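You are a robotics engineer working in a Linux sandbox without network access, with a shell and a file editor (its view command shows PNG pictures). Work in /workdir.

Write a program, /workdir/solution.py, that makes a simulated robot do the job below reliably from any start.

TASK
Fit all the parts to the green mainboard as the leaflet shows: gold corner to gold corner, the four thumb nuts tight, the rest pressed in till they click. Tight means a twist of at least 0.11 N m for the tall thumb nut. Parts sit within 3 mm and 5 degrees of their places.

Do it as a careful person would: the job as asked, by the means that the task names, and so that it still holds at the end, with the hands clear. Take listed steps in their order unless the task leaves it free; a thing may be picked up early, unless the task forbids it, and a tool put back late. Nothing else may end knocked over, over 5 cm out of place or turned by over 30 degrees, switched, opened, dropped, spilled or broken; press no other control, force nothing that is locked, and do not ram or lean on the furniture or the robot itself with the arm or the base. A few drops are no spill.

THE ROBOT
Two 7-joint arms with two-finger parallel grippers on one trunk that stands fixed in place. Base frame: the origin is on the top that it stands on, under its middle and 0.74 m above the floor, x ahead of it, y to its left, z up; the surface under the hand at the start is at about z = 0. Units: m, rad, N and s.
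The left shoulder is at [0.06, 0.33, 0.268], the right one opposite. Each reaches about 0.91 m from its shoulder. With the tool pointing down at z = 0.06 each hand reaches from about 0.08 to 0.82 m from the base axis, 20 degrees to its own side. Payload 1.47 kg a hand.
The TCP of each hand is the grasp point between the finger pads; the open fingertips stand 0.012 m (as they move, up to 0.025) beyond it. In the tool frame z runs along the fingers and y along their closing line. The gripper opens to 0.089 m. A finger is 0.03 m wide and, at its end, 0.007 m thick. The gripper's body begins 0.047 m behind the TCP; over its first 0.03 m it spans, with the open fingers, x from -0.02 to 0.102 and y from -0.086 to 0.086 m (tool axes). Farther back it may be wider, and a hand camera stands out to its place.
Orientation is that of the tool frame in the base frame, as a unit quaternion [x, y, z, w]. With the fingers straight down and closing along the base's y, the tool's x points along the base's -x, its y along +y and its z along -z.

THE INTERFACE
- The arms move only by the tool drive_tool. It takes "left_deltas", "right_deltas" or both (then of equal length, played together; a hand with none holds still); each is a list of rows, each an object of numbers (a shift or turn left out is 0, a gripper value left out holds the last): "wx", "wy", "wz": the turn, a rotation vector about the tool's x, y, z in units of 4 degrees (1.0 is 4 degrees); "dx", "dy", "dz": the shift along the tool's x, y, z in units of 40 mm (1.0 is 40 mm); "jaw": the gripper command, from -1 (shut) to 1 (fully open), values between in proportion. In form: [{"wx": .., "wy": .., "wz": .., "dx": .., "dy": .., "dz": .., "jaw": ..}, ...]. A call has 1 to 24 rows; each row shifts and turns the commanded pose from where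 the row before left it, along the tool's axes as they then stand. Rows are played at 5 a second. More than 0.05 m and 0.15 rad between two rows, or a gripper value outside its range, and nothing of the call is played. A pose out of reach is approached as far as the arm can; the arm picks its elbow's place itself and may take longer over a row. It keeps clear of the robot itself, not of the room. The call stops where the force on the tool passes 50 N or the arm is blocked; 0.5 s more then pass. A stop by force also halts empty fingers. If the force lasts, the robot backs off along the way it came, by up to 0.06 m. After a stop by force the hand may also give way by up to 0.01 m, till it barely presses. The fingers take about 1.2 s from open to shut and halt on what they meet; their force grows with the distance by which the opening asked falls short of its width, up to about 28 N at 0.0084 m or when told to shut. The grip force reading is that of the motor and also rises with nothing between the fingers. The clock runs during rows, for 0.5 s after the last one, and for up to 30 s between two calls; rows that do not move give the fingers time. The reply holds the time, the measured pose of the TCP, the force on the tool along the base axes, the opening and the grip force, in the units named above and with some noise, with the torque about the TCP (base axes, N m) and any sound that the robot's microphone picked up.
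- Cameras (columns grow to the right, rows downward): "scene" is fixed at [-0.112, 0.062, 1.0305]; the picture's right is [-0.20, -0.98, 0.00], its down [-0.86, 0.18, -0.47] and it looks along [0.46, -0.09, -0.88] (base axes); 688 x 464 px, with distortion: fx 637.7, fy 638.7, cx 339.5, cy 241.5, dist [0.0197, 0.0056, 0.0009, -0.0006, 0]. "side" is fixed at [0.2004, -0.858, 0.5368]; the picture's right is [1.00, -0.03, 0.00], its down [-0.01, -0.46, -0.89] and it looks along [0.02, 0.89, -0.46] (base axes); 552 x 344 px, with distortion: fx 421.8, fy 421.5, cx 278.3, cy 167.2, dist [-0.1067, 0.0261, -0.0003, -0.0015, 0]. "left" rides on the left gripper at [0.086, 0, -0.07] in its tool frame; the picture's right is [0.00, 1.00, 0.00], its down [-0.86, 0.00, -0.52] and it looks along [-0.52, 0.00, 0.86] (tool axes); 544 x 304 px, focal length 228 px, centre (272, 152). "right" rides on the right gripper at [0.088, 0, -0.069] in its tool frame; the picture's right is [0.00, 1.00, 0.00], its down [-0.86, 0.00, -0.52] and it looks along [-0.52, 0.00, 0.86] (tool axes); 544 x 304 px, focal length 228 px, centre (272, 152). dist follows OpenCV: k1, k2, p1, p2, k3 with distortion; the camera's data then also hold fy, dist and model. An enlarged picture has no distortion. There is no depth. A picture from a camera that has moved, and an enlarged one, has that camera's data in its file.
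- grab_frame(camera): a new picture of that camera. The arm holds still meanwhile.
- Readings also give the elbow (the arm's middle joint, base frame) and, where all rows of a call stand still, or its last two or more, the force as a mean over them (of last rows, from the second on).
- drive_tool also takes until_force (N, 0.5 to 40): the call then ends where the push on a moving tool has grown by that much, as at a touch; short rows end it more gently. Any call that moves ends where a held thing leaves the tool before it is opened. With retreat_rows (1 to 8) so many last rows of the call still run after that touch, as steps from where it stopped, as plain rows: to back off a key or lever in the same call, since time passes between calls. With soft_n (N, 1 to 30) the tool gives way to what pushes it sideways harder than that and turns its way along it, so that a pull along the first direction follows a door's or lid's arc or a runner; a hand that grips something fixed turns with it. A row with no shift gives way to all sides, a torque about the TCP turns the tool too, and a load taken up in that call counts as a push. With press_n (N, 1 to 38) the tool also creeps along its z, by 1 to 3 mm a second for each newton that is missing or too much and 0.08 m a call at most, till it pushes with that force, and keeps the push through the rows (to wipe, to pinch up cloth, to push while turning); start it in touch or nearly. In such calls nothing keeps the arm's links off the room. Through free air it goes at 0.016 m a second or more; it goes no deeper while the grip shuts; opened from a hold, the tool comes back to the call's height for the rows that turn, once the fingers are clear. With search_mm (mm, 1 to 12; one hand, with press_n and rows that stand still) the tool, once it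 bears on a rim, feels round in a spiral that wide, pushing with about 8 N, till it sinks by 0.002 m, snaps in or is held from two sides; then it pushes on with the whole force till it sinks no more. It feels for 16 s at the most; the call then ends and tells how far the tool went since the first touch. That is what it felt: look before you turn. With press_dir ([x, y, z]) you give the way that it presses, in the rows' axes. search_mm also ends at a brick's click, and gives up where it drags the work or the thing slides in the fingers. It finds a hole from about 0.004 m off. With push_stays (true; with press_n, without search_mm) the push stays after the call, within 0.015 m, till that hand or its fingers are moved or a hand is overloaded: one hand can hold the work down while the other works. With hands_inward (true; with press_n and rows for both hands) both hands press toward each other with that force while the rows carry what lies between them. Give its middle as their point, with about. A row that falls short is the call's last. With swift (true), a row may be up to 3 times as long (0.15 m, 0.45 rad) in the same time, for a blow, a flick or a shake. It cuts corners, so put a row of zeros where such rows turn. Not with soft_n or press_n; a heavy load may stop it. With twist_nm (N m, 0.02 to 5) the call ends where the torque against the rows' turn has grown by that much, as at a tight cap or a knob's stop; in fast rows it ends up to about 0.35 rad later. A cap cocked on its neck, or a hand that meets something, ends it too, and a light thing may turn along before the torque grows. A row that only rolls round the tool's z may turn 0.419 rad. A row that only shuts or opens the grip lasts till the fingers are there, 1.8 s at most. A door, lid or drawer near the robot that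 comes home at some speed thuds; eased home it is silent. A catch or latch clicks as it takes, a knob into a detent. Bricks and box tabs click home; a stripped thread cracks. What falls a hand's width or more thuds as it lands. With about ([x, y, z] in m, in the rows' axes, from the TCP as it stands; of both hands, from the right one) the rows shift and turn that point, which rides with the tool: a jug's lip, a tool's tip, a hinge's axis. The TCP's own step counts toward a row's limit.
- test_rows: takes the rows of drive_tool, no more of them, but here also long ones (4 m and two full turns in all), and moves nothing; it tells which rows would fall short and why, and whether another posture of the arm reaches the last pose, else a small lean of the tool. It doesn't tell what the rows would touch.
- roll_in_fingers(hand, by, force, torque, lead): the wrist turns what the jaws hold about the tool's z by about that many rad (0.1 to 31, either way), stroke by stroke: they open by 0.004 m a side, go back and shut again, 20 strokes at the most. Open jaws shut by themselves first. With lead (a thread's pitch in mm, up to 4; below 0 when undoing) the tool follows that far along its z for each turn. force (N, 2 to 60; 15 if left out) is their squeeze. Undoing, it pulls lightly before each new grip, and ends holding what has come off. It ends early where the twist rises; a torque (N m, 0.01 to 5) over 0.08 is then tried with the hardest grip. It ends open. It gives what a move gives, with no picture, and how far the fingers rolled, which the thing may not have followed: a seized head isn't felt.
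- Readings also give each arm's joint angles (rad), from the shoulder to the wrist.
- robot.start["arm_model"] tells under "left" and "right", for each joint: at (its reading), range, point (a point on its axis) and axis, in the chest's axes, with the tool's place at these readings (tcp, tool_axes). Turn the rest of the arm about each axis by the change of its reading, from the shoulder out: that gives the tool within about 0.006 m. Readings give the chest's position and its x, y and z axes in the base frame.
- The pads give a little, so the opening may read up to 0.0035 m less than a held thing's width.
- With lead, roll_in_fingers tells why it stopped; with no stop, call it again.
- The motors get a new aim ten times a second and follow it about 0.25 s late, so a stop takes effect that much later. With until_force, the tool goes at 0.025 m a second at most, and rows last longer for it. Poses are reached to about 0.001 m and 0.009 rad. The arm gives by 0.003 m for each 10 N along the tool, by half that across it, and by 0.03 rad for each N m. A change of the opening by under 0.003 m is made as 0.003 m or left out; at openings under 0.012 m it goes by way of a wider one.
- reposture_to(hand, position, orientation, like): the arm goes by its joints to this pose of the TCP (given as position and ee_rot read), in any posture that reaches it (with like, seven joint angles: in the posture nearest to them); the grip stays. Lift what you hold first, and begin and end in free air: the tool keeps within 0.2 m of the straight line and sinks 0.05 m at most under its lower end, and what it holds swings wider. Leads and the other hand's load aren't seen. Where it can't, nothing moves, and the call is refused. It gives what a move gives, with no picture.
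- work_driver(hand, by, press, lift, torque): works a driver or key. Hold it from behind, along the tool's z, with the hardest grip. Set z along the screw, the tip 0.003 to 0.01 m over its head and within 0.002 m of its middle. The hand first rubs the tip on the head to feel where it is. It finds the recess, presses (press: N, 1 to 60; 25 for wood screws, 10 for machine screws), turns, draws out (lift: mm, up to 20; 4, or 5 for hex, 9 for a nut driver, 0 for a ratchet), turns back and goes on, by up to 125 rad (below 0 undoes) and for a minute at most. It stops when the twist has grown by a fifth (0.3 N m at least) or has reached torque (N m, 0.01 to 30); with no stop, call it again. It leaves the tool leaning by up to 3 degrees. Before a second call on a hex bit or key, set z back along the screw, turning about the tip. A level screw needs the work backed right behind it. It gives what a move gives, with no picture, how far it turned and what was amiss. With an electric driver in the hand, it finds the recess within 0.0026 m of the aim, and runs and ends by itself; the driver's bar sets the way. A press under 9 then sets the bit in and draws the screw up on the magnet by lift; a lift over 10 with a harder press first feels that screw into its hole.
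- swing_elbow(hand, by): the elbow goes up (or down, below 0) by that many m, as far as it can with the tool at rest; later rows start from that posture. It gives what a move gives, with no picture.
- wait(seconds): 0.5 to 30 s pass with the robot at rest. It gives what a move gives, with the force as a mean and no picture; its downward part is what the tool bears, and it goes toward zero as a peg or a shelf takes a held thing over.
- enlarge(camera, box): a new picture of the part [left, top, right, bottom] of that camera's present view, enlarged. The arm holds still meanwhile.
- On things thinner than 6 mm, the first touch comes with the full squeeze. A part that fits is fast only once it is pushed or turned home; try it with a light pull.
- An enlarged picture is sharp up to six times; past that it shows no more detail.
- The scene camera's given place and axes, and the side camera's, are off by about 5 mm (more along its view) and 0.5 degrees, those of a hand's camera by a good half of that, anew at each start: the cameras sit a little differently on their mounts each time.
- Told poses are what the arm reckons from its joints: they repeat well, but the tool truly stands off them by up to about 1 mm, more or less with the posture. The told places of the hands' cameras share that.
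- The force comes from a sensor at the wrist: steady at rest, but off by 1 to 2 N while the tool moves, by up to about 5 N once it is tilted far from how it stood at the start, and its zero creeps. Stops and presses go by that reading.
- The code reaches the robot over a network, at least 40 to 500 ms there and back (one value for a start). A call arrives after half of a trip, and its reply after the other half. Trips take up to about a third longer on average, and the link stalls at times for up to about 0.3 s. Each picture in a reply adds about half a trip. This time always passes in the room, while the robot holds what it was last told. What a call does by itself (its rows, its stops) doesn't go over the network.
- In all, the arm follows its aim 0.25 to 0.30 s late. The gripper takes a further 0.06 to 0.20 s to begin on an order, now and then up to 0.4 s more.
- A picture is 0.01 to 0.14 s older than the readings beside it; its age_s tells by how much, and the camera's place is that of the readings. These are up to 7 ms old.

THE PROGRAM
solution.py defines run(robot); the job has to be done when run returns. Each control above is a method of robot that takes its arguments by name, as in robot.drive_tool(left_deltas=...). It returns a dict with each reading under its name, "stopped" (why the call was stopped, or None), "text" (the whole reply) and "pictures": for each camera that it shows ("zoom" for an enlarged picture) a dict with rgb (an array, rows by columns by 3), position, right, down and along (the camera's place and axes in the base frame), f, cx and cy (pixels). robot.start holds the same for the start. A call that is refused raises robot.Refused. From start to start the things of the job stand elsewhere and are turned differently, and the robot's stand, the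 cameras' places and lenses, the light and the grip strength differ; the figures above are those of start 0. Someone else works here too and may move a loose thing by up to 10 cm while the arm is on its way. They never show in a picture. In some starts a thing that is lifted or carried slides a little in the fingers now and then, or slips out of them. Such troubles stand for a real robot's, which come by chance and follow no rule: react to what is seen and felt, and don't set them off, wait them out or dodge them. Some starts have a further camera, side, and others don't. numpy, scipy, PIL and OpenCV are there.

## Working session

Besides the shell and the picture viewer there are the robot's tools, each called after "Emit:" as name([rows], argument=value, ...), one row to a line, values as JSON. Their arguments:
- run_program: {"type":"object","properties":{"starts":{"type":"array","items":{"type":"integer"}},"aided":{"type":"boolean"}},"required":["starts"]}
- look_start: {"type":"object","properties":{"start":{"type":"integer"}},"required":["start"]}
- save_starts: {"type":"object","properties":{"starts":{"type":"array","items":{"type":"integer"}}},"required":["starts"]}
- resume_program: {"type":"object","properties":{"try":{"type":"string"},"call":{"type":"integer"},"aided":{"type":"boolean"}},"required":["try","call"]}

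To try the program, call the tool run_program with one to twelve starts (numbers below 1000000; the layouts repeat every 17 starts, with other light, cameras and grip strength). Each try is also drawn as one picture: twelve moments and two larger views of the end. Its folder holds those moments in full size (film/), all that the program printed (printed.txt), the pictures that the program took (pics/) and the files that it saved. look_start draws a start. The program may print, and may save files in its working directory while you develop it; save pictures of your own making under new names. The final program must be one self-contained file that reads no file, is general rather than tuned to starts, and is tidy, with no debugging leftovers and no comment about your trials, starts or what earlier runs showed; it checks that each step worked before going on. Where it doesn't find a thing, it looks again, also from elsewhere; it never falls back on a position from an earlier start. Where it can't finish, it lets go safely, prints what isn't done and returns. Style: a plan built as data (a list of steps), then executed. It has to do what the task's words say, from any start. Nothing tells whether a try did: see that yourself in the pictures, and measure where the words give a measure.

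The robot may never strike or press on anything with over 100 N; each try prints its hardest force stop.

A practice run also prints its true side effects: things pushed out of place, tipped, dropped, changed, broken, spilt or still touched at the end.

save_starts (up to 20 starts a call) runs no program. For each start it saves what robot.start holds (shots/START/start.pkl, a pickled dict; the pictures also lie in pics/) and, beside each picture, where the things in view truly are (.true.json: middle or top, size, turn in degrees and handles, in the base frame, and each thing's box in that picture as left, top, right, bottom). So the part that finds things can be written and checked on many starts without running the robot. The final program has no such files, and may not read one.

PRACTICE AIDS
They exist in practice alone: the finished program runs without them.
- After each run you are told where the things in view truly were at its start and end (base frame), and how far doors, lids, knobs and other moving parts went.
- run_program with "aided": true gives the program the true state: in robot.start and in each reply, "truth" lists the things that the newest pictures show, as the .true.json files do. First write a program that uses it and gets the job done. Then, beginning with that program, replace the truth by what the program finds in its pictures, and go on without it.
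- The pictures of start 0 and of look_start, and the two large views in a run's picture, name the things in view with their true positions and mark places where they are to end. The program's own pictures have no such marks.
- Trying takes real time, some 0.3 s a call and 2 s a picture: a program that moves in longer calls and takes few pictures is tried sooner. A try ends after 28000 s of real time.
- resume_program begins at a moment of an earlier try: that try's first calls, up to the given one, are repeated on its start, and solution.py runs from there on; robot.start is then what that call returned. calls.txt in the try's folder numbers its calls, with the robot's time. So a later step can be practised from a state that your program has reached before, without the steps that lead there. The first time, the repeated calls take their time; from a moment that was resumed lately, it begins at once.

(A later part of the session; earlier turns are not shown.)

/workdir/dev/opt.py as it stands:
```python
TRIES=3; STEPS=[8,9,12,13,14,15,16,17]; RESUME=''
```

```bash
cd /workdir; cat src/70_grasps.py; cat dev/main.py dev/devlog.py go.sh lg.sh
```

```text
# ---------------------------------------------------------------------------
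# Choosing how to hold a part
# ---------------------------------------------------------------------------

MOST_LEAN = {"lay": 16, "press": 16, "click": 46, "screw": 46}
HAND_OVER_COST, MOVING_COST = 3.0, 7.0


@dataclass(eq=False)
class Approach:
    """Grasps that share one attitude R of the tool, in the part's frame.

    The part takes up the span between the jaws; if they come askew it may turn and give way
    down to the least width. For each grasp there is the TCP's place, the cost of its weakness,
    and how far off the part's upright axis the pads bear.
    """
    R: np.ndarray
    span: float
    least: float
    places: np.ndarray
    costs: np.ndarray
    levers: np.ndarray

    @property
    def askew(self):
        return self.span > self.least + 0.01

    def feelers(self, width, which):
        """For each of these grasps, the points of the fingers that are likeliest to meet something."""
        return self.places[which, None] + finger_points(width) @ self.R.T


@dataclass
class Grasp:
    """G is the tool's pose in the part's frame.

    For each of the sites that it was chosen for, it has the arm's posture and the opening
    with which the jaws come or go.
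    """
    cost: float
    hand: Hand
    approach: Approach
    G: np.ndarray
    sites: list
    joints: list
    openings: list

    @property
    def span(self):
        return self.approach.span


def lattice(*ticks):
    return np.stack(np.meshgrid(*ticks), -1).reshape(-1, len(ticks))


def lean(R):
    """The angle of the tool's z from straight down."""
    return np.degrees(np.arccos(np.clip(-R[2, 2], -1, 1)))


def opening_for(span, margin):
    return float(np.clip(span + 2 * margin, 13.0, FULL_OPENING))


@lru_cache(None)
def finger_points(width):
    w, t = width / 2, tip(width)
    return np.vstack([lattice(np.linspace(-PAD_HALF, PAD_HALF, 5), [-w - 7, -w, w, w + 7], [t]),
                      lattice([-PAD_HALF, PAD_HALF], [-w - 3.5, w + 3.5], t - np.array([8, 18, 30, 41])),
                      lattice([-8, 8], [-w - 13.5, w + 13.5], [t - 8])])


def flat_approaches(kind, solid, axis, skew):
    """The approaches to one pair of faces of a solid, from all round, turned by the skew."""
    grip = Shape([solid])
    plane, half = np.delete(np.eye(3), axis, 0), np.delete(grip.half[0], axis)
    edge, across = (half < 1) | [grip.round[0], False], np.eye(3)[axis] * grip.half[0]
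    face = lattice(*([0.0] if is_edge else np.linspace(-h, h, 21) for h, is_edge in zip(half, edge)))
    inside = np.where(edge, 99, half - np.abs(face)).min(1)
    steps = np.clip(half / 5, 1.0, 6.0)
    tips = lattice(*(s * np.arange(-((h + 17) // s), (h + 17) // s + 1) for h, s in zip(half, steps)))
    y = skew[:, axis]
    span, face = 2 * np.abs(y) @ grip.half[0], grip.mid[0] + face @ plane
    tips, t = grip.mid[0] + tips @ plane @ skew.T, tip(span)
    pads = lattice(np.linspace(-1, 1, 6) * (PAD_HALF + 1.5), [-span / 2 - 1, span / 2 + 1],
                   t + 1.5 - np.r_[0:30:2.5, 30:70:7])
    for angle in np.radians(np.arange(0, 360, 15)):
        z = skew @ (np.cos(angle) * plane[0] + np.sin(angle) * plane[1])
        R = np.stack([np.cross(y, z), y, z], 1)
        depth, aside = ((tips @ e)[:, None] - face @ e for e in (z, R[:, 0]))
        within = np.minimum(np.minimum(depth, 41 - depth) - abs(across @ z),
                            PAD_HALF - np.abs(aside) - abs(across @ R[:, 0]))
        bite = 2 * np.minimum(within, inside).max(1)
        keep = np.flatnonzero((bite > 2.9) & (depth.max(1) < t + 40))
        keep = keep[kind.body.nearness((tips[keep] - t * z)[:, None] + pads @ R.T, 1.0).min(1) > 0.9]
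        share = (within[keep] > 0) / (within[keep] > 0).sum(1, keepdims=True)
        middle = share @ face
        spread = np.sqrt(np.abs(share @ dot(face, face) - dot(middle, middle))) + 1
        costs = ((5 / bite[keep]) ** 2 + np.abs(dot(share, aside[keep])) / 40 + dot(share, depth[keep]) / 20
                 + kind.mass * length(middle - kind.body.centre) / spread)
        if len(keep):
            yield Approach(R, span, grip.extent[axis], tips[keep] - t * z, costs, length(middle[:, :2]))


@lru_cache(None)
def approaches(kind, askew=0):
    """All the ways to hold a part of this kind, with the jaws square or so many degrees askew."""
    found = []
    for rank, (solid, axis) in enumerate(kind.grips):
        spins = [rotation(Z, a) for a in range(0, 180 if solid[7] else 1, 15)]
        axes = [e for e in np.delete(np.eye(3), axis, 0) if not (solid[7] and e[2])]
        skews = [rotation(e, a) for e in axes for a in (-askew, askew)] if askew else [np.eye(3)]
        flat = [a for skew in skews for a in flat_approaches(kind, solid, axis, skew)]
        for a, S, flip in itertools.product(flat, spins, (0, 180)):
            found.append(replace(a, R=S @ a.R @ rotation(Z, flip), places=a.places @ S.T,
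                                 costs=a.costs + 0.15 * rank))
    return found


def crowding(fixed, loose=3.0):
    """The cost of passing at these gaps by things that are fixed and by things that can yield."""
    cost = 0.25 * np.maximum(2.5 - fixed, 0) ** 2 + 0.2 * np.maximum(3 - loose, 0) ** 2
    return np.where((fixed > 0.2) & (loose > -4), cost + 3 * np.maximum(1 - fixed, 0), np.inf)


class Site:
    """A pose T of a part, and what it costs to have the fingers round the part there."""

    def __init__(self, bench, parts, T, margins, arms):
        self.parts, self.T, self.margins, self.arms, self.estimates = parts, T, margins, arms, {}
        self.fixed = bench.things(parts + bench.loose())
        self.loose = [(p.kind.body, p.pose) for p in bench.loose() if p not in parts]

    def arm(self, hand, approach):
        """The hand's posture for the approach and its cost, if it can come there."""
        T = self.T @ pose(approach.R, approach.places[approach.costs.argmin()])
        key = (hand, *(T[:3, :3] + 0.00123).round(2).ravel())
        if key not in self.arms:
            found = hand.posture(T, tool=NO_TOOL, partner=hand.other.shoulder)
            tool = gripper(opening_for(approach.span, self.margins[0])).balls
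            reached = found and hand.gate(T @ shift(z=-STANDOFF), found[0], -T[:3, 2], tool, hand.other.shoulder)
            self.arms[key] = (found[0], found[1] / 2) if reached else (None, np.inf)
        return self.arms[key]

    def rough(self, approach, which=slice(None)):
        """A quick estimate of the cost for each of these grasps of the approach."""
        if approach not in self.estimates:
            up = self.T[2, :3]
            low = self.T[2, 3] + approach.places @ up + (gripper(approach.span).wire @ (up @ approach.R)).min()
            self.estimates[approach] = costs = crowding(low)
            above = np.isfinite(costs)
            if above.any():
                points = apply(self.T, approach.feelers(opening_for(approach.span, self.margins[-1]), above))
                costs[above] += crowding(*(nearness(points, things, 3.0).min(1) for things in (self.fixed, self.loose)))
        return self.estimates[approach][which]

    def cost(self, width, T):
        fixed = gap(gripper(width), T, self.fixed)
        return float(crowding(fixed, gap(gripper(width), T, self.loose) if fixed > 0 else 0))

    def exact(self, G, span):
        """The cost of the grasp G with the opening that suits it best, and that opening."""
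        T, best = self.T @ G, (np.inf, 0.0)
        shut = self.cost(span, T)
        for rank, margin in enumerate(self.margins):
            opening, cost, tightness = opening_for(span, margin), shut, 0.4 * rank ** 2
            for back in (0, 15, 40):
                if cost + tightness < best[0]:
                    cost = max(cost, self.cost(opening, T @ shift(z=-back)))
            best = min(best, (cost + tightness, opening))
        return best


class Sharing:
    """What it costs to have the fingers round a part that the other hand holds too, by G."""

    def __init__(self, G, span):
        self.G, self.span = G, span

    def arm(self, hand, approach):
        """The cost of the two grippers' bodies being close."""
        G = pose(approach.R, approach.places[approach.costs.argmin()])
        own, other = (moved_balls(T, gripper(20))[gripper(20).balls[:, 2] < -60] for T in (G, self.G))
        room = apart(own[:, :3], own[:, 3], other[:, :3], other[:, 3])
        return None, max(30 - room, 0) / 20 if room > 0 else np.inf

    def rough(self, approach, which):
        return crowding(np.minimum(*(
            nearness(approach.feelers(approach.span + own, which), [(fingers(self.span + 10 - own), self.G)], 4.0).min(1)
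            for own in (0, 10))) - 1)

    def exact(self, G, span):
        least = 4.0
        for back, (A, a, B, b) in itertools.product((0, 20), ((G, span, self.G, self.span), (self.G, self.span, G, span))):
            if least > 1:
                least = gap(gripper(opening_for(a, 5)), A @ shift(z=-back), [(gripper(b), B)], least)
        return float(crowding(least - 1)), opening_for(span, 5)


def grasping(hand, approach, costs, sites):
    """The option of using one of the approach's grasps at all of these sites."""
    for site in sites:
        yield costs.min()
        costs = costs + site.arm(hand, approach)[1]
        yield costs.min()
        which = np.flatnonzero(costs < costs.min() + 6)
        which = which[::1 + len(which) // 150] if isinstance(site, Sharing) else which
        before, costs = costs, np.full(len(costs), np.inf)
        costs[which] = before[which] + site.rough(approach, which)

    def in_full(i):
        G, cost, openings = pose(approach.R, approach.places[i]), costs[i], []
        for site in sites:
            yield cost
            extra, opening = site.exact(G, approach.span)
            cost, openings = cost + extra, openings + [opening]
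        yield cost
        yield Grasp(cost, hand, approach, G, sites, [site.arm(hand, approach)[0] for site in sites], openings)

    yield from best_first(in_full(i) for i in np.argsort(costs)[:6])


def seats(bench, step):
    """The poses in which the part is in its place."""
    ways = step.kind.symmetry or 12
    return [bench.board @ shift(*step.seat) @ turn(Z, 360 * k / ways) for k in range(ways)]


def seat_sites(bench, parts, step):
    arms = {}
    return [Site(bench, parts, T, (4.5, 2.5), arms) for T in seats(bench, step)]


def seating_costs(approach, step, leeway=0):
    """What each of the approach's grasps costs for putting the part into its socket."""
    angle = lean(approach.R)
    return approach.costs + approach.levers / 12 + (
        (angle / 30) ** 2 if angle < MOST_LEAN[step.fastening] + leeway else np.inf)


def upright_grasps(hand, step, sites):
    """For each depth, the best upright grasps with which the hand can seat the part, and their costs."""
    for a in approaches(step.kind):
        if lean(a.R) < 1:
            site = min(sites, key=lambda s: s.arm(hand, a)[1])
            costs = seating_costs(a, step) + site.rough(a) + site.arm(hand, a)[1]
            depths = a.places[:, 2].round(1)
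            for depth in np.unique(depths[costs < costs.min() + 2])[::-2]:
                i = np.where(depths == depth, costs, np.inf).argmin()
                yield costs[i], Sharing(pose(a.R, a.places[i]), a.span)


def plan_pick(bench, parts, step, whim, limit=22.0):
    """The best grasp for picking one of the parts up, so that one hand or the other can seat it.

    Failing that, it is a grasp with which to move the part to a better place.
    Whim is how far chance has a say, so that what has failed is not just done again.
    """
    sites = [Site(bench, [part], part.pose, (6.0, 3.5, 2.0), {}) for part in parts]
    sockets = seat_sites(bench, parts, step)
    takers = lru_cache(None)(lambda hand: list(upright_grasps(hand.other, step, sockets)))

    def passing(hand, site, a, costs):
        yield costs.min()
        yield from best_first(grasping(hand, a, costs + cost, [site, sharing]) for cost, sharing in takers(hand)
                              if abs(a.R[:, 1] @ sharing.G[:3, 1]) % 0.999 < 0.01)

    def picking(site, a):
        base = 0.8 * (lean(site.T[:3, :3] @ a.R) / 45) ** 2 + whim * bench.rng.random()
        direct, indirect, moving = (base + costs for costs in (
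            seating_costs(a, step), a.costs + HAND_OVER_COST, a.costs + MOVING_COST))
        cheapest = moving if a.askew else np.minimum(direct, indirect)
        yield cheapest.min()
        yield (cheapest + site.rough(a)).min()
        options = [grasping(hand, a, moving, [site]) for hand in bench.hands]
        for hand in bench.hands * (not a.askew):
            options += [grasping(hand, a, direct, [site, socket]) for socket in sockets]
            options += [passing(hand, site, a, indirect)]
        yield from best_first(options)

    def coming(askew):
        extra = askew / 20
        yield (MOVING_COST + extra) * (askew > 0)
        yield from best_first(picking(site, replace(a, costs=a.costs + extra))
                              for site in sites for a in approaches(step.kind, askew)
                              if lean(site.T[:3, :3] @ a.R) < 76)

    return choose(map(coming, (0, 12, 24, 36)), limit)


def plan_seating(hand, step):
    """How the hand can seat its part as it holds it now, if it can."""
    G = inverse(hand.hold)
    held = Approach(G[:3, :3], hand.span, hand.span, G[None, :3, 3], np.zeros(1), np.zeros(1))
    return choose(grasping(hand, held, seating_costs(held, step, 8), [site])
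                  for site in seat_sites(hand.bench, [hand.held], step))


def plan_taking(giver, step):
    """The best grasp with which the other hand can take the part over and seat it."""
    sharing, sites = Sharing(inverse(giver.hold), giver.span), seat_sites(giver.bench, [giver.held], step)
    return choose(grasping(giver.other, a, seating_costs(a, step), [sharing, site])
                  for a in approaches(step.kind) if lean(a.R) < MOST_LEAN[step.fastening] for site in sites)
def dev_restore(robot,f):
    s,cams=pickle.load(open(f,'rb')); robot.start.setdefault('pictures',{})
    b=Bench(robot); BB[0]=b; b.cameras=cams; b.camera_error=s['camera_error']; b.traces=s['traces']
    b.furnish(s['board'],(LEAFLET,s['leaflet'][0]) if s['leaflet'] else (LEAFLET_ROOM,s['board']))
    b.parts=[Part(KINDS[k],T,None if i is None else PLAN[i],f) for (k,T,i),f in zip(s['parts'],s['fast'])]
    for h,d in zip(b.hands,s['hands']):
        h.__dict__.update(d); h.held=None if d['held'] is None else b.parts[d['held']]
    return b
def mark(b,tag):
    say('=====',tag,'clock',b.reply['clock'],'pic',NN[0])
    pickle.dump((state(b),{k:{**c,'rgb':np.zeros_like(c['rgb'])[...,:1]} for k,c in b.cameras.items()}),open(f'state_{tag}.pk','wb'))
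def told(b,kind):
    nm={'processor':'new processor','memory stick':'red memory stick','thumb nut':'tall thumb nut'}.get(kind.name,kind.name)
    for t in b.reply.get('truth') or []:
        if t['name']==nm: say('TRUTH',nm,apply(inverse(b.board),1000*np.array(t['centre'])).round(1),t['yaw'],t['tilt'])
def run(robot):
    global ATTEMPTS; ATTEMPTS=TRIES
    try:
        if RESUME: b=dev_restore(robot,RESUME)
        else:
            b=Bench(robot); BB[0]=b
            persevere(b,lambda a:get_bearings(b)); persevere(b,lambda a:search(b,lambda:len(b.parts)==len(PLAN)))
        bad=[]
        for i in STEPS:
            mark(b,i)
            if not persevere(b,lambda a:fit_part(b,PLAN[i],a)):
                bad.append(i)
                for hand in b.hands: persevere(b,lambda a:hand.held and put_down(hand))
            told(b,PLAN[i].kind)
        mark(b,'end')
        for hand in b.hands: persevere(b,lambda a:hand.stand_by())
        print('failed',bad,'clock',b.reply['clock'],'cpu',round(time.process_time()))
    except Exception:
        say(traceback.format_exc()); print(traceback.format_exc()[-600:])
import pickle,time,os,traceback
cv2.setNumThreads(1)
np.set_printoptions(precision=2,suppress=True,linewidth=220)
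LOGS=[None]; BB=[None]; NN=[0]
def say(*a):
    if LOGS[0] is None: LOGS[0]=open(os.environ.get('LOGF','log.txt'),'w')
    c=BB[0].reply.get('clock',0) if BB[0] else 0
    print(f'[{c:.0f}|{time.process_time():.0f}]',*a,file=LOGS[0]); LOGS[0].flush()
def bf(T):
    B=BB[0].board if BB[0] and BB[0].board is not None else np.eye(4)
    M=inverse(B)@T; return f'{M[:3,3].round(1)} r{np.degrees(rotvec(M[:3,:3])).round(1)}'
def log(hand,reply,aim):
    BB[0]=hand.bench; P=hand.pose
    extra=[l for l in reply['text'].split('\n') if l and not l.startswith(('clock','left_','right_','chest','left joints','right joints','stopped'))]
    st=(reply['stopped'] or '').replace('the force on the tool changed by as much as was asked','TOUCH').split(';')[0]
    B=hand.bench.board if hand.bench.board is not None else np.eye(4)
    say('   .',hand.side[0],apply(inverse(B),P[:3,3]).round(1),'e',(B[:3,:3].T@(P[:3,3]-aim[:3,3])).round(1),f'{angle_between(P,aim):.1f}','F',hand.reading('wrist_force'),f'w{hand.width:.1f}','q',hand.joints.round(1),st,'|'.join(extra))
def keep(tag,obj):
    NN[0]+=1; pickle.dump(obj,open(f'{NN[0]:03d}_{tag}.pkl','wb'))
DUMP=[True]
def dump(v,hand):
    b=BB[0]
    if b is None or not DUMP[0]: return
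    v.n=NN[0]+1
    keep(hand.side if hand else 'scene',dict(jpg=cv2.imencode('.png',v.rgb,[cv2.IMWRITE_PNG_COMPRESSION,1])[1],T=v.T,f=v.f,c=v.c,screens=[(s.solids,T) for s,T in v.screens],state=state(b),truth=b.reply.get('truth')))
def state(b):
    return dict(board=b.board,leaflet=[T for s,T in b.fixtures if s is LEAFLET],parts=[(KINDS.index(p.kind),p.pose,None if p.step is None else [s is p.step for s in PLAN].index(True)) for p in b.parts],
        hands=[dict(bias=h.bias,camera_error=h.camera_error,aim=h.aim,hold=h.hold,span=h.span,held=b.parts.index(h.held) if h.held else None) for h in b.hands],camera_error=b.camera_error,
        fast=[p.fast for p in b.parts],traces=b.traces,reply={k:v for k,v in b.reply.items() if k not in('pictures','truth','arm_model')})
#!/bin/bash
# go.sh STEPS [RESUME file] [extra dev files]
cd /workdir; echo "TRIES=${TRIES:-3}; STEPS=$1; RESUME='${2:+/workdir/$2}'" > dev/opt.py; shift; shift; python build.py dev/opt.py dev/main.py "$@"
#!/bin/bash
# lg.sh run_start from [to]   compact log between step marks; S=1: only events
sed -n "/===== $2 /,/===== ${3:-end} /p" /workdir/runs/${1%_*}_start${1#*_}/log.txt | sed 's/ q \[[^]]*\]//; s/  */ /g; s/\[ /[/g; s/ \]/]/g; s/array//g; s/stopped in row [0-9]* ([a-z]* hand)://; s/|[0-9]*\]/]/; s/INSPECT \([0-9. ]*\) \[.*moved/INSP \1/; s/ e \[[^]]*\] [0-9.]* F/ F/; s/\.\([] ]\)/\1/g; s/PIN \([a-z ]*\) \[[^]]*\]/PIN \1/' | grep -v -e ' VIEW ' -e ANCHOR | if [ -n "$S" ]; then grep -v '^\[[0-9]*\]  *[lr] .*w[0-9.]* $'; else cat; fi | cut -c1-${W:-170}
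```

```bash
cd /workdir; W=150 ./lg.sh 017_1 12 13 | head -75
```

```text
[279] ===== 12 clock 279.4 pic 48
[283]  l [-311.7 21.4 380.7] F [-0.2 0.1 -0.2] w88.8 
[285]  r [193.2 98.2 117.4] F [-0.2 0.1 -0.5] w16.1 
[289]  r [186.8 117.6 120] F [0.7 -1.5 0.2] w16.1 
[289] PIN security module -> 0.63 [165.2 123 14.7] r[75 59.6 58.2]
[289] PIN boot module -> 0.59 [173.8 83.9 10.9] r[1.3 -1.7 -179]
[289] PICK right c4.8 ['Site', 'Sharing'] tilt 1/90 18.7 [30.7, 28.7] [0 -2 -0.2]
[293]  r [186.7 117.3 119.8] F [0.5 -1.4 0.1] w30.8 
[297]  r [165.8 124 92.7] F [-0.2 0.2 -0.3] w30.8 
[297] CONFIRM 0.77 [0.78 0.99 1] [0.15 -0.5 0.09]
[301]  r [164.8 123.3 38.1] F [0.1 0.1 0] w30.8 
[303]  r [164.7 123.3 38.2] F [-0.1 0.1 0.2] w19.1 
[305]  r [164.8 123.1 51.6] F [0.1 -0.1 -0.3] w19.1 
[307]  r [165.3 122.6 81.9] F [-0.4 -0.2 -0.4] w19.1 
[307] TAKE c0.6 tilt 0 9.6 [1.87 0 19]
[309]  l [-311.6 21.4 380.7] F [-0.3 0.3 0] w19.6 
[309] MEET 2.2 [229.9 39.2 219] r[35.1 -35.3 -85.1]
[312]  r [246.9 38.6 234.9] F [1.5 -3 0.9] w19.1 
[315]  l [159.6 37.3 288.6] F [-0.2 1.8 0.3] w19.6 
[315] INSP 0.71 0.72 [0.61 0.65 -0.36] [3.02 -1.21 0.03] [230.3 38.5 218.8] r[35.5 -33.6 -88.3] 53
[318]  l [174.2 40.8 277.2] F [-0.3 1.8 0.2] w19.6 
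[318] INSP 0.74 0.75 [0.69 -0.35 -1.7] [-2.57 3.12 -0.95] [232.1 38.7 219.3] r[37.8 -35.8 -84.8] 55
[323]  l [197.6 39.7 250.4] F [-0.1 1.9 0.2] w19.6 
[324]  l [198.3 40.1 250.5] F [0 2.4 0.3] w10.3 
[326]  r [247.1 38.8 235] F [1.4 -3.1 0.9] w28.8 
[328]  r [286.1 39.1 273.9] F [1.2 -3 0.8] w28.8 
[330]  r [261.7 -67 463.7] F [0.8 -1 3.8] w28.8 
[332]  r [494.2 16.1 431.3] F [0.1 0.2 1.8] w28.8 
[335]  r [708.2 -131.7 400.3] F [-0.3 -0.4 0] w28.8 
[338]  l [52.9 97.7 96.8] F [-0.3 0.1 0] w9.9 
[342]  r [430 -14.3 466.1] F [-0.2 -0.1 2.8] w28.8 
[345]  r [137 -82.7 244.4] F [0.3 -0.4 2.8] w28.8 
[345] INSP 0.61 0.63 [2.23 -0.51 -1.17] [-0.46 -4.79 -1.24] [51 97.6 52.2] r[-7.5 -1 -178.7] 57
[345] SEAT 0.0 18.6
[348]  l [49.1 96.5 96.5] F [-0.4 0.3 -0.1] w9.9 
[350]  l [49.2 96.9 84.4] F [-0.5 0.3 -0.1] w9.9 
[350] INSP 0.65 0.65 [-0.33 -0.19 -0.22] [0.09 1.41 0.24] [51 97.7 40.1] r[-2.1 -0.2 179.9] 59
[353]  l [49.4 96.3 82.3] F [-0.5 0.4 -0.1] w9.9 
[355]  l [50.1 96.3 80.5] F [-1 0.2 1.2] w9.9  TOUCH 
[355] DOWN [0.24 7.37 0.23] [50.8 97.2 36.2] r[0.1 -0.3 179.9] 6.900000000000002
[357]  l [50.1 96.1 83.7] F [-0.4 0.1 0] w9.9 
[357] INSP 0.63 0.65 [-0.27 0.15 -0.52] [-2.37 2.59 1.38] [51.7 95.4 39.9] r[-3.9 4.1 178.3] 61
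[361]  l [51 95.2 82.1] F [-3.7 -1.3 6.7] w9.9  TOUCH 
[363]  l [52 95.1 80.6] F [-1.5 0.1 1.1] w9.9  TOUCH 
[363] DOWN [1.1 7.97 0.33] [51.8 96.2 36.8] r[-0.2 0.5 180] 6.900000000000002
[364]  l [50.6 95.4 83.5] F [-0.1 0.1 -0.2] w9.9 
[364] INSP 0.63 0.64 [0.37 -0.22 0.39] [1.4 -2.65 -1.29] [49.5 97.8 39.4] r[-3.9 2.6 -178.5] 63
[368]  l [49.7 95.8 82.4] F [-0.3 0.2 0] w9.9 
[369]  l [50 95.6 82] F [-0.6 0 -0.1] w9.9  TOUCH 
[369] DOWN [0.13 9.03 0.35] [50.9 96.9 37.8] r[0.1 -0.4 179.8] 6.900000000000002
[371]  l [49.7 96.7 84.3] F [-0.5 0.1 -0.1] w9.9 
[371] INSP 0.71 0.66 [0.08 0.32 -0.07] [-1.37 0.46 0.82] [50.9 97.1 40.2] r[-0.6 1.6 178.9] 65
[374]  l [49.7 96.7 81.9] F [-0.4 0.2 -0.2] w9.9 
[376]  l [50.2 95.4 81] F [-2.9 0.5 1.4] w9.9  TOUCH 
[376] DOWN [0.58 8.08 0.27] [51.1 96.4 36.9] r[-0.1 0.4 180] 6.900000000000002
[377]  l [49.6 97.2 83] F [-0.3 0.1 -0.2] w9.9 
[377] INSP 0.69 0.69 [-0.11 -0.08 0.31] [1.33 -0.64 -2.19] [50.2 99.1 38.6] r[-0.7 2 -177.7] 67
[380]  l [50.4 98.3 81.9] F [-0.4 0.2 0] w9.9 
[382]  l [50.5 98.6 81.1] F [-0.4 0.2 0.6] w9.9  TOUCH 
[382] DOWN [2.61 7.87 0.21] [51.4 99.6 36.7] r[-0.2 0.2 -179.9] 6.900000000000002
[384]  l [50 96 83.9] F [-0.3 0.2 -0.3] w9.9 
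[384] INSP 0.69 0.69 [-0.09 -0.25 -0.34] [-0.45 0.49 1.5] [51 97.1 39.8] r[-0.5 0.4 178.6] 69
[387]  l [52 96.2 81.9] F [-0.2 0.4 -0.1] w9.9 
[390]  l [52.1 96.4 80.6] F [-0.3 0.3 0.3] w9.9  TOUCH 
[390] DOWN [2.12 7.72 0.31] [53 97.8 36.5] r[0.3 0.3 -179.9] 6.900000000000002
[391]  l [51.9 95.8 100.3] F [-0.3 0.2 -0.3] w9.9 
[391] SETBACK the security module does not go in 69
[394]  r [430.7 -14.6 466.5] F [0.3 -0.2 2.7] w28.8 
[396]  r [708.6 -132.2 400.3] F [-0.1 -0.4 -0.2] w28.8 
[397]  l [49.9 95.7 94.9] F [-0.2 0 -0.1] w9.9 
[400]  r [512.6 182.9 589] F [0.8 -1.3 3.9] w28.8 
[403]  r [141.7 189 797.2] F [2.4 -4.6 6] w28.8 
[405]  r [168.3 163.3 150.6] F [1 -3.7 -1.6] w28.8 
[405] INSP 0.60 0.60 [0.02 0.24 0.41] [-0.37 1.28 -1.65] [51.6 96.8 50.5] r[2.4 -0.4 -178.3] 71
[405] SEAT 0.0 18.6
```

```bash
cd /workdir; W=150 ./lg.sh 017_1 13 14 | tail -22; echo; W=150 ./lg.sh 017_1 8 9 | tail -16; echo;  W=150 ./lg.sh 017_1 17 end | tail -16
```

```text
[591]  r [261 84.3 122.2] F [-0.1 -0.4 -0.1] w20.7 
[591] CONFIRM 0.82 [0.86 0.92 0.94] [0.34 -0.35 -0.1]
[596]  r [261.3 84.3 67.1] F [-0.2 -0.5 0.2] w20.7 
[597]  r [261.3 84.3 67.2] F [-0.2 -0.5 0.3] w9.2 
[599]  r [261.4 84.2 81.2] F [-0.5 -0.2 -0.3] w9.2 
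[601]  r [261.4 83.9 111.6] F [-0.4 -0.4 -0.5] w9.2 
[603]  r [4.2 94.1 110.2] F [-0.1 -0.2 0.1] w9.2 
[606]  l [67.2 222.4 292.1] F [-0.6 -0.3 -0.2] w26.0 
[606] INSP 0.46 0.52 [1.51 -1.24 -0.83] [-0.2 -1.78 0.33] [4.7 93.1 54.2] r[-2.9 -0.4 179.6] 105
[606] SEAT 0.0 18.0
[609]  r [6.9 95.3 110.4] F [-0.2 -0.3 0] w8.7 
[611]  r [6.6 95.7 98.6] F [-0.3 -0.7 0] w8.7 
[611] INSP 0.57 0.55 [-0.9 0.2 -0.86] [-1.27 2.62 1.56] [4.2 95.3 43.5] r[4.1 -1.7 178.3] 107
[614]  r [4.7 95.8 96.2] F [-0.6 -0.3 -0.5] w8.7 
[618]  r [5.1 95.6 90.1] F [0.1 -0.4 0.1] w8.7  TOUCH 
[618] DOWN [0.06 6.2 0.35] [4.9 94 35] r[0.4 0.2 179.8] 9.900000000000002
[623]  r [5.8 94.7 85.1] F [3.2 2.2 10.1] w8.7 heard: snap
[625]  r [5.7 94.5 85.2] F [2.7 1.4 -2.4] w8.7 
[627]  r [5.7 94.4 85.1] F [-0.4 -0.5 -0.1] w17.9 
[629]  r [5.8 94.2 141.6] F [-0.2 -0.4 -0.3] w17.9 
[629] CHECK licence key 0.65 [5.2 93.4 29.1] r[-0.2 -1.3 -178.9] [0.66 0.28 1.4] True 109
[629] ===== 14 clock 629.1 pic 109

[194]  r [-33.5 -38.7 94.2] F [-0.1 0 -0.3] w6.9 
[196]  r [-33.2 -38.7 83.2] F [-0.3 0.1 -0.4] w6.9 
[196] INSP 0.65 0.65 [0.15 0.17 0.29] [-0.75 0.07 -0.19] [-33.2 -38.7 38.5] r[-0.2 0.8 0.3] 37
[199]  r [-33.8 -38.3 81.3] F [-0.6 0 -0.4] w6.9 
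[203]  r [-34.2 -38 74.9] F [-0.3 -0.2 1.1] w6.9  TOUCH 
[203] DOWN [0.43 1.17 0.28] [-33.4 -37.8 30.2] r[0 -0.2 -0.2] 5.899999999999999
[207]  r [-33.7 -38.2 74.9] F [-0.5 -0.4 1.6] w6.9  TOUCH 
[211]  r [-33.4 -38.5 73.6] F [0.3 0.7 0.9] w6.9  TOUCH heard: snap
[212]  r [-33.6 -38.4 73.6] F [0 0.1 0.2] w16.1 
[215]  r [-34.8 -38.9 129] F [-0.1 -0.1 -0.2] w16.1 
[215] CHECK memory stick 0.78 [-33.2 -38 29.2] r[0.2 0.8 0.2] [0.25 0.18 0.9] True 39
[215] TRUTH red memory stick [-33.4 -37.7 45] -90.0 0
[215] TRUTH red memory stick [-191.4 -47.1 28] -90.0 0
[215] TRUTH red memory stick [-219.4 -47 28] -90.0 0
[215] TRUTH red memory stick [-247.4 -46.9 28] -90.0 0
[215] ===== 9 clock 214.6 pic 39

[1267]  r [73.1 62 92.5] F [-0.4 0 1.3] w26.0  TOUCH 
[1267] DOWN [0.94 7.92 0.04] [74.3 64.7 36.9] r[0 0 0] 7.399999999999999
[1268]  r [74.4 61.3 96.2] F [-0.6 0 0.9] w26.0 
[1268] INSP 0.71 0.72 [0.22 0.18 0.06] [-0.19 -0.07 -0.36] [76 64.3 40.6] r[0.1 -0.2 0.4] 234
[1272]  r [75.4 61.8 93.6] F [-0.3 -0.5 0.9] w26.0 
[1274]  r [74.8 60.9 90.9] F [-1.4 -0.6 1.6] w26.0  TOUCH 
[1274] DOWN [1.09 6.28 0.33] [76 63.6 35.3] r[-0.2 0.1 0.3] 7.399999999999999
[1276]  r [74.8 62.2 111.7] F [-0.5 -0.4 0.6] w26.0 
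[1276] SETBACK the boot module does not go in 234
[1278]  l [-311.8 21.2 380.7] F [-1.2 0.5 -1.2] w31.5 
[1278] SETBACK the robot refused reposture_to: it found no way there; nothing moved 234
[1278] SETBACK the robot refused reposture_to: it found no way there; nothing moved 234
[1278] SETBACK the robot refused reposture_to: it found no way there; nothing moved 234
[1278] SETBACK the robot refused reposture_to: it found no way there; nothing moved 234
[1278] TRUTH network card [-302.8 116.3 20] 112.0 90
[1278] ===== end clock 1278.2 pic 234
```

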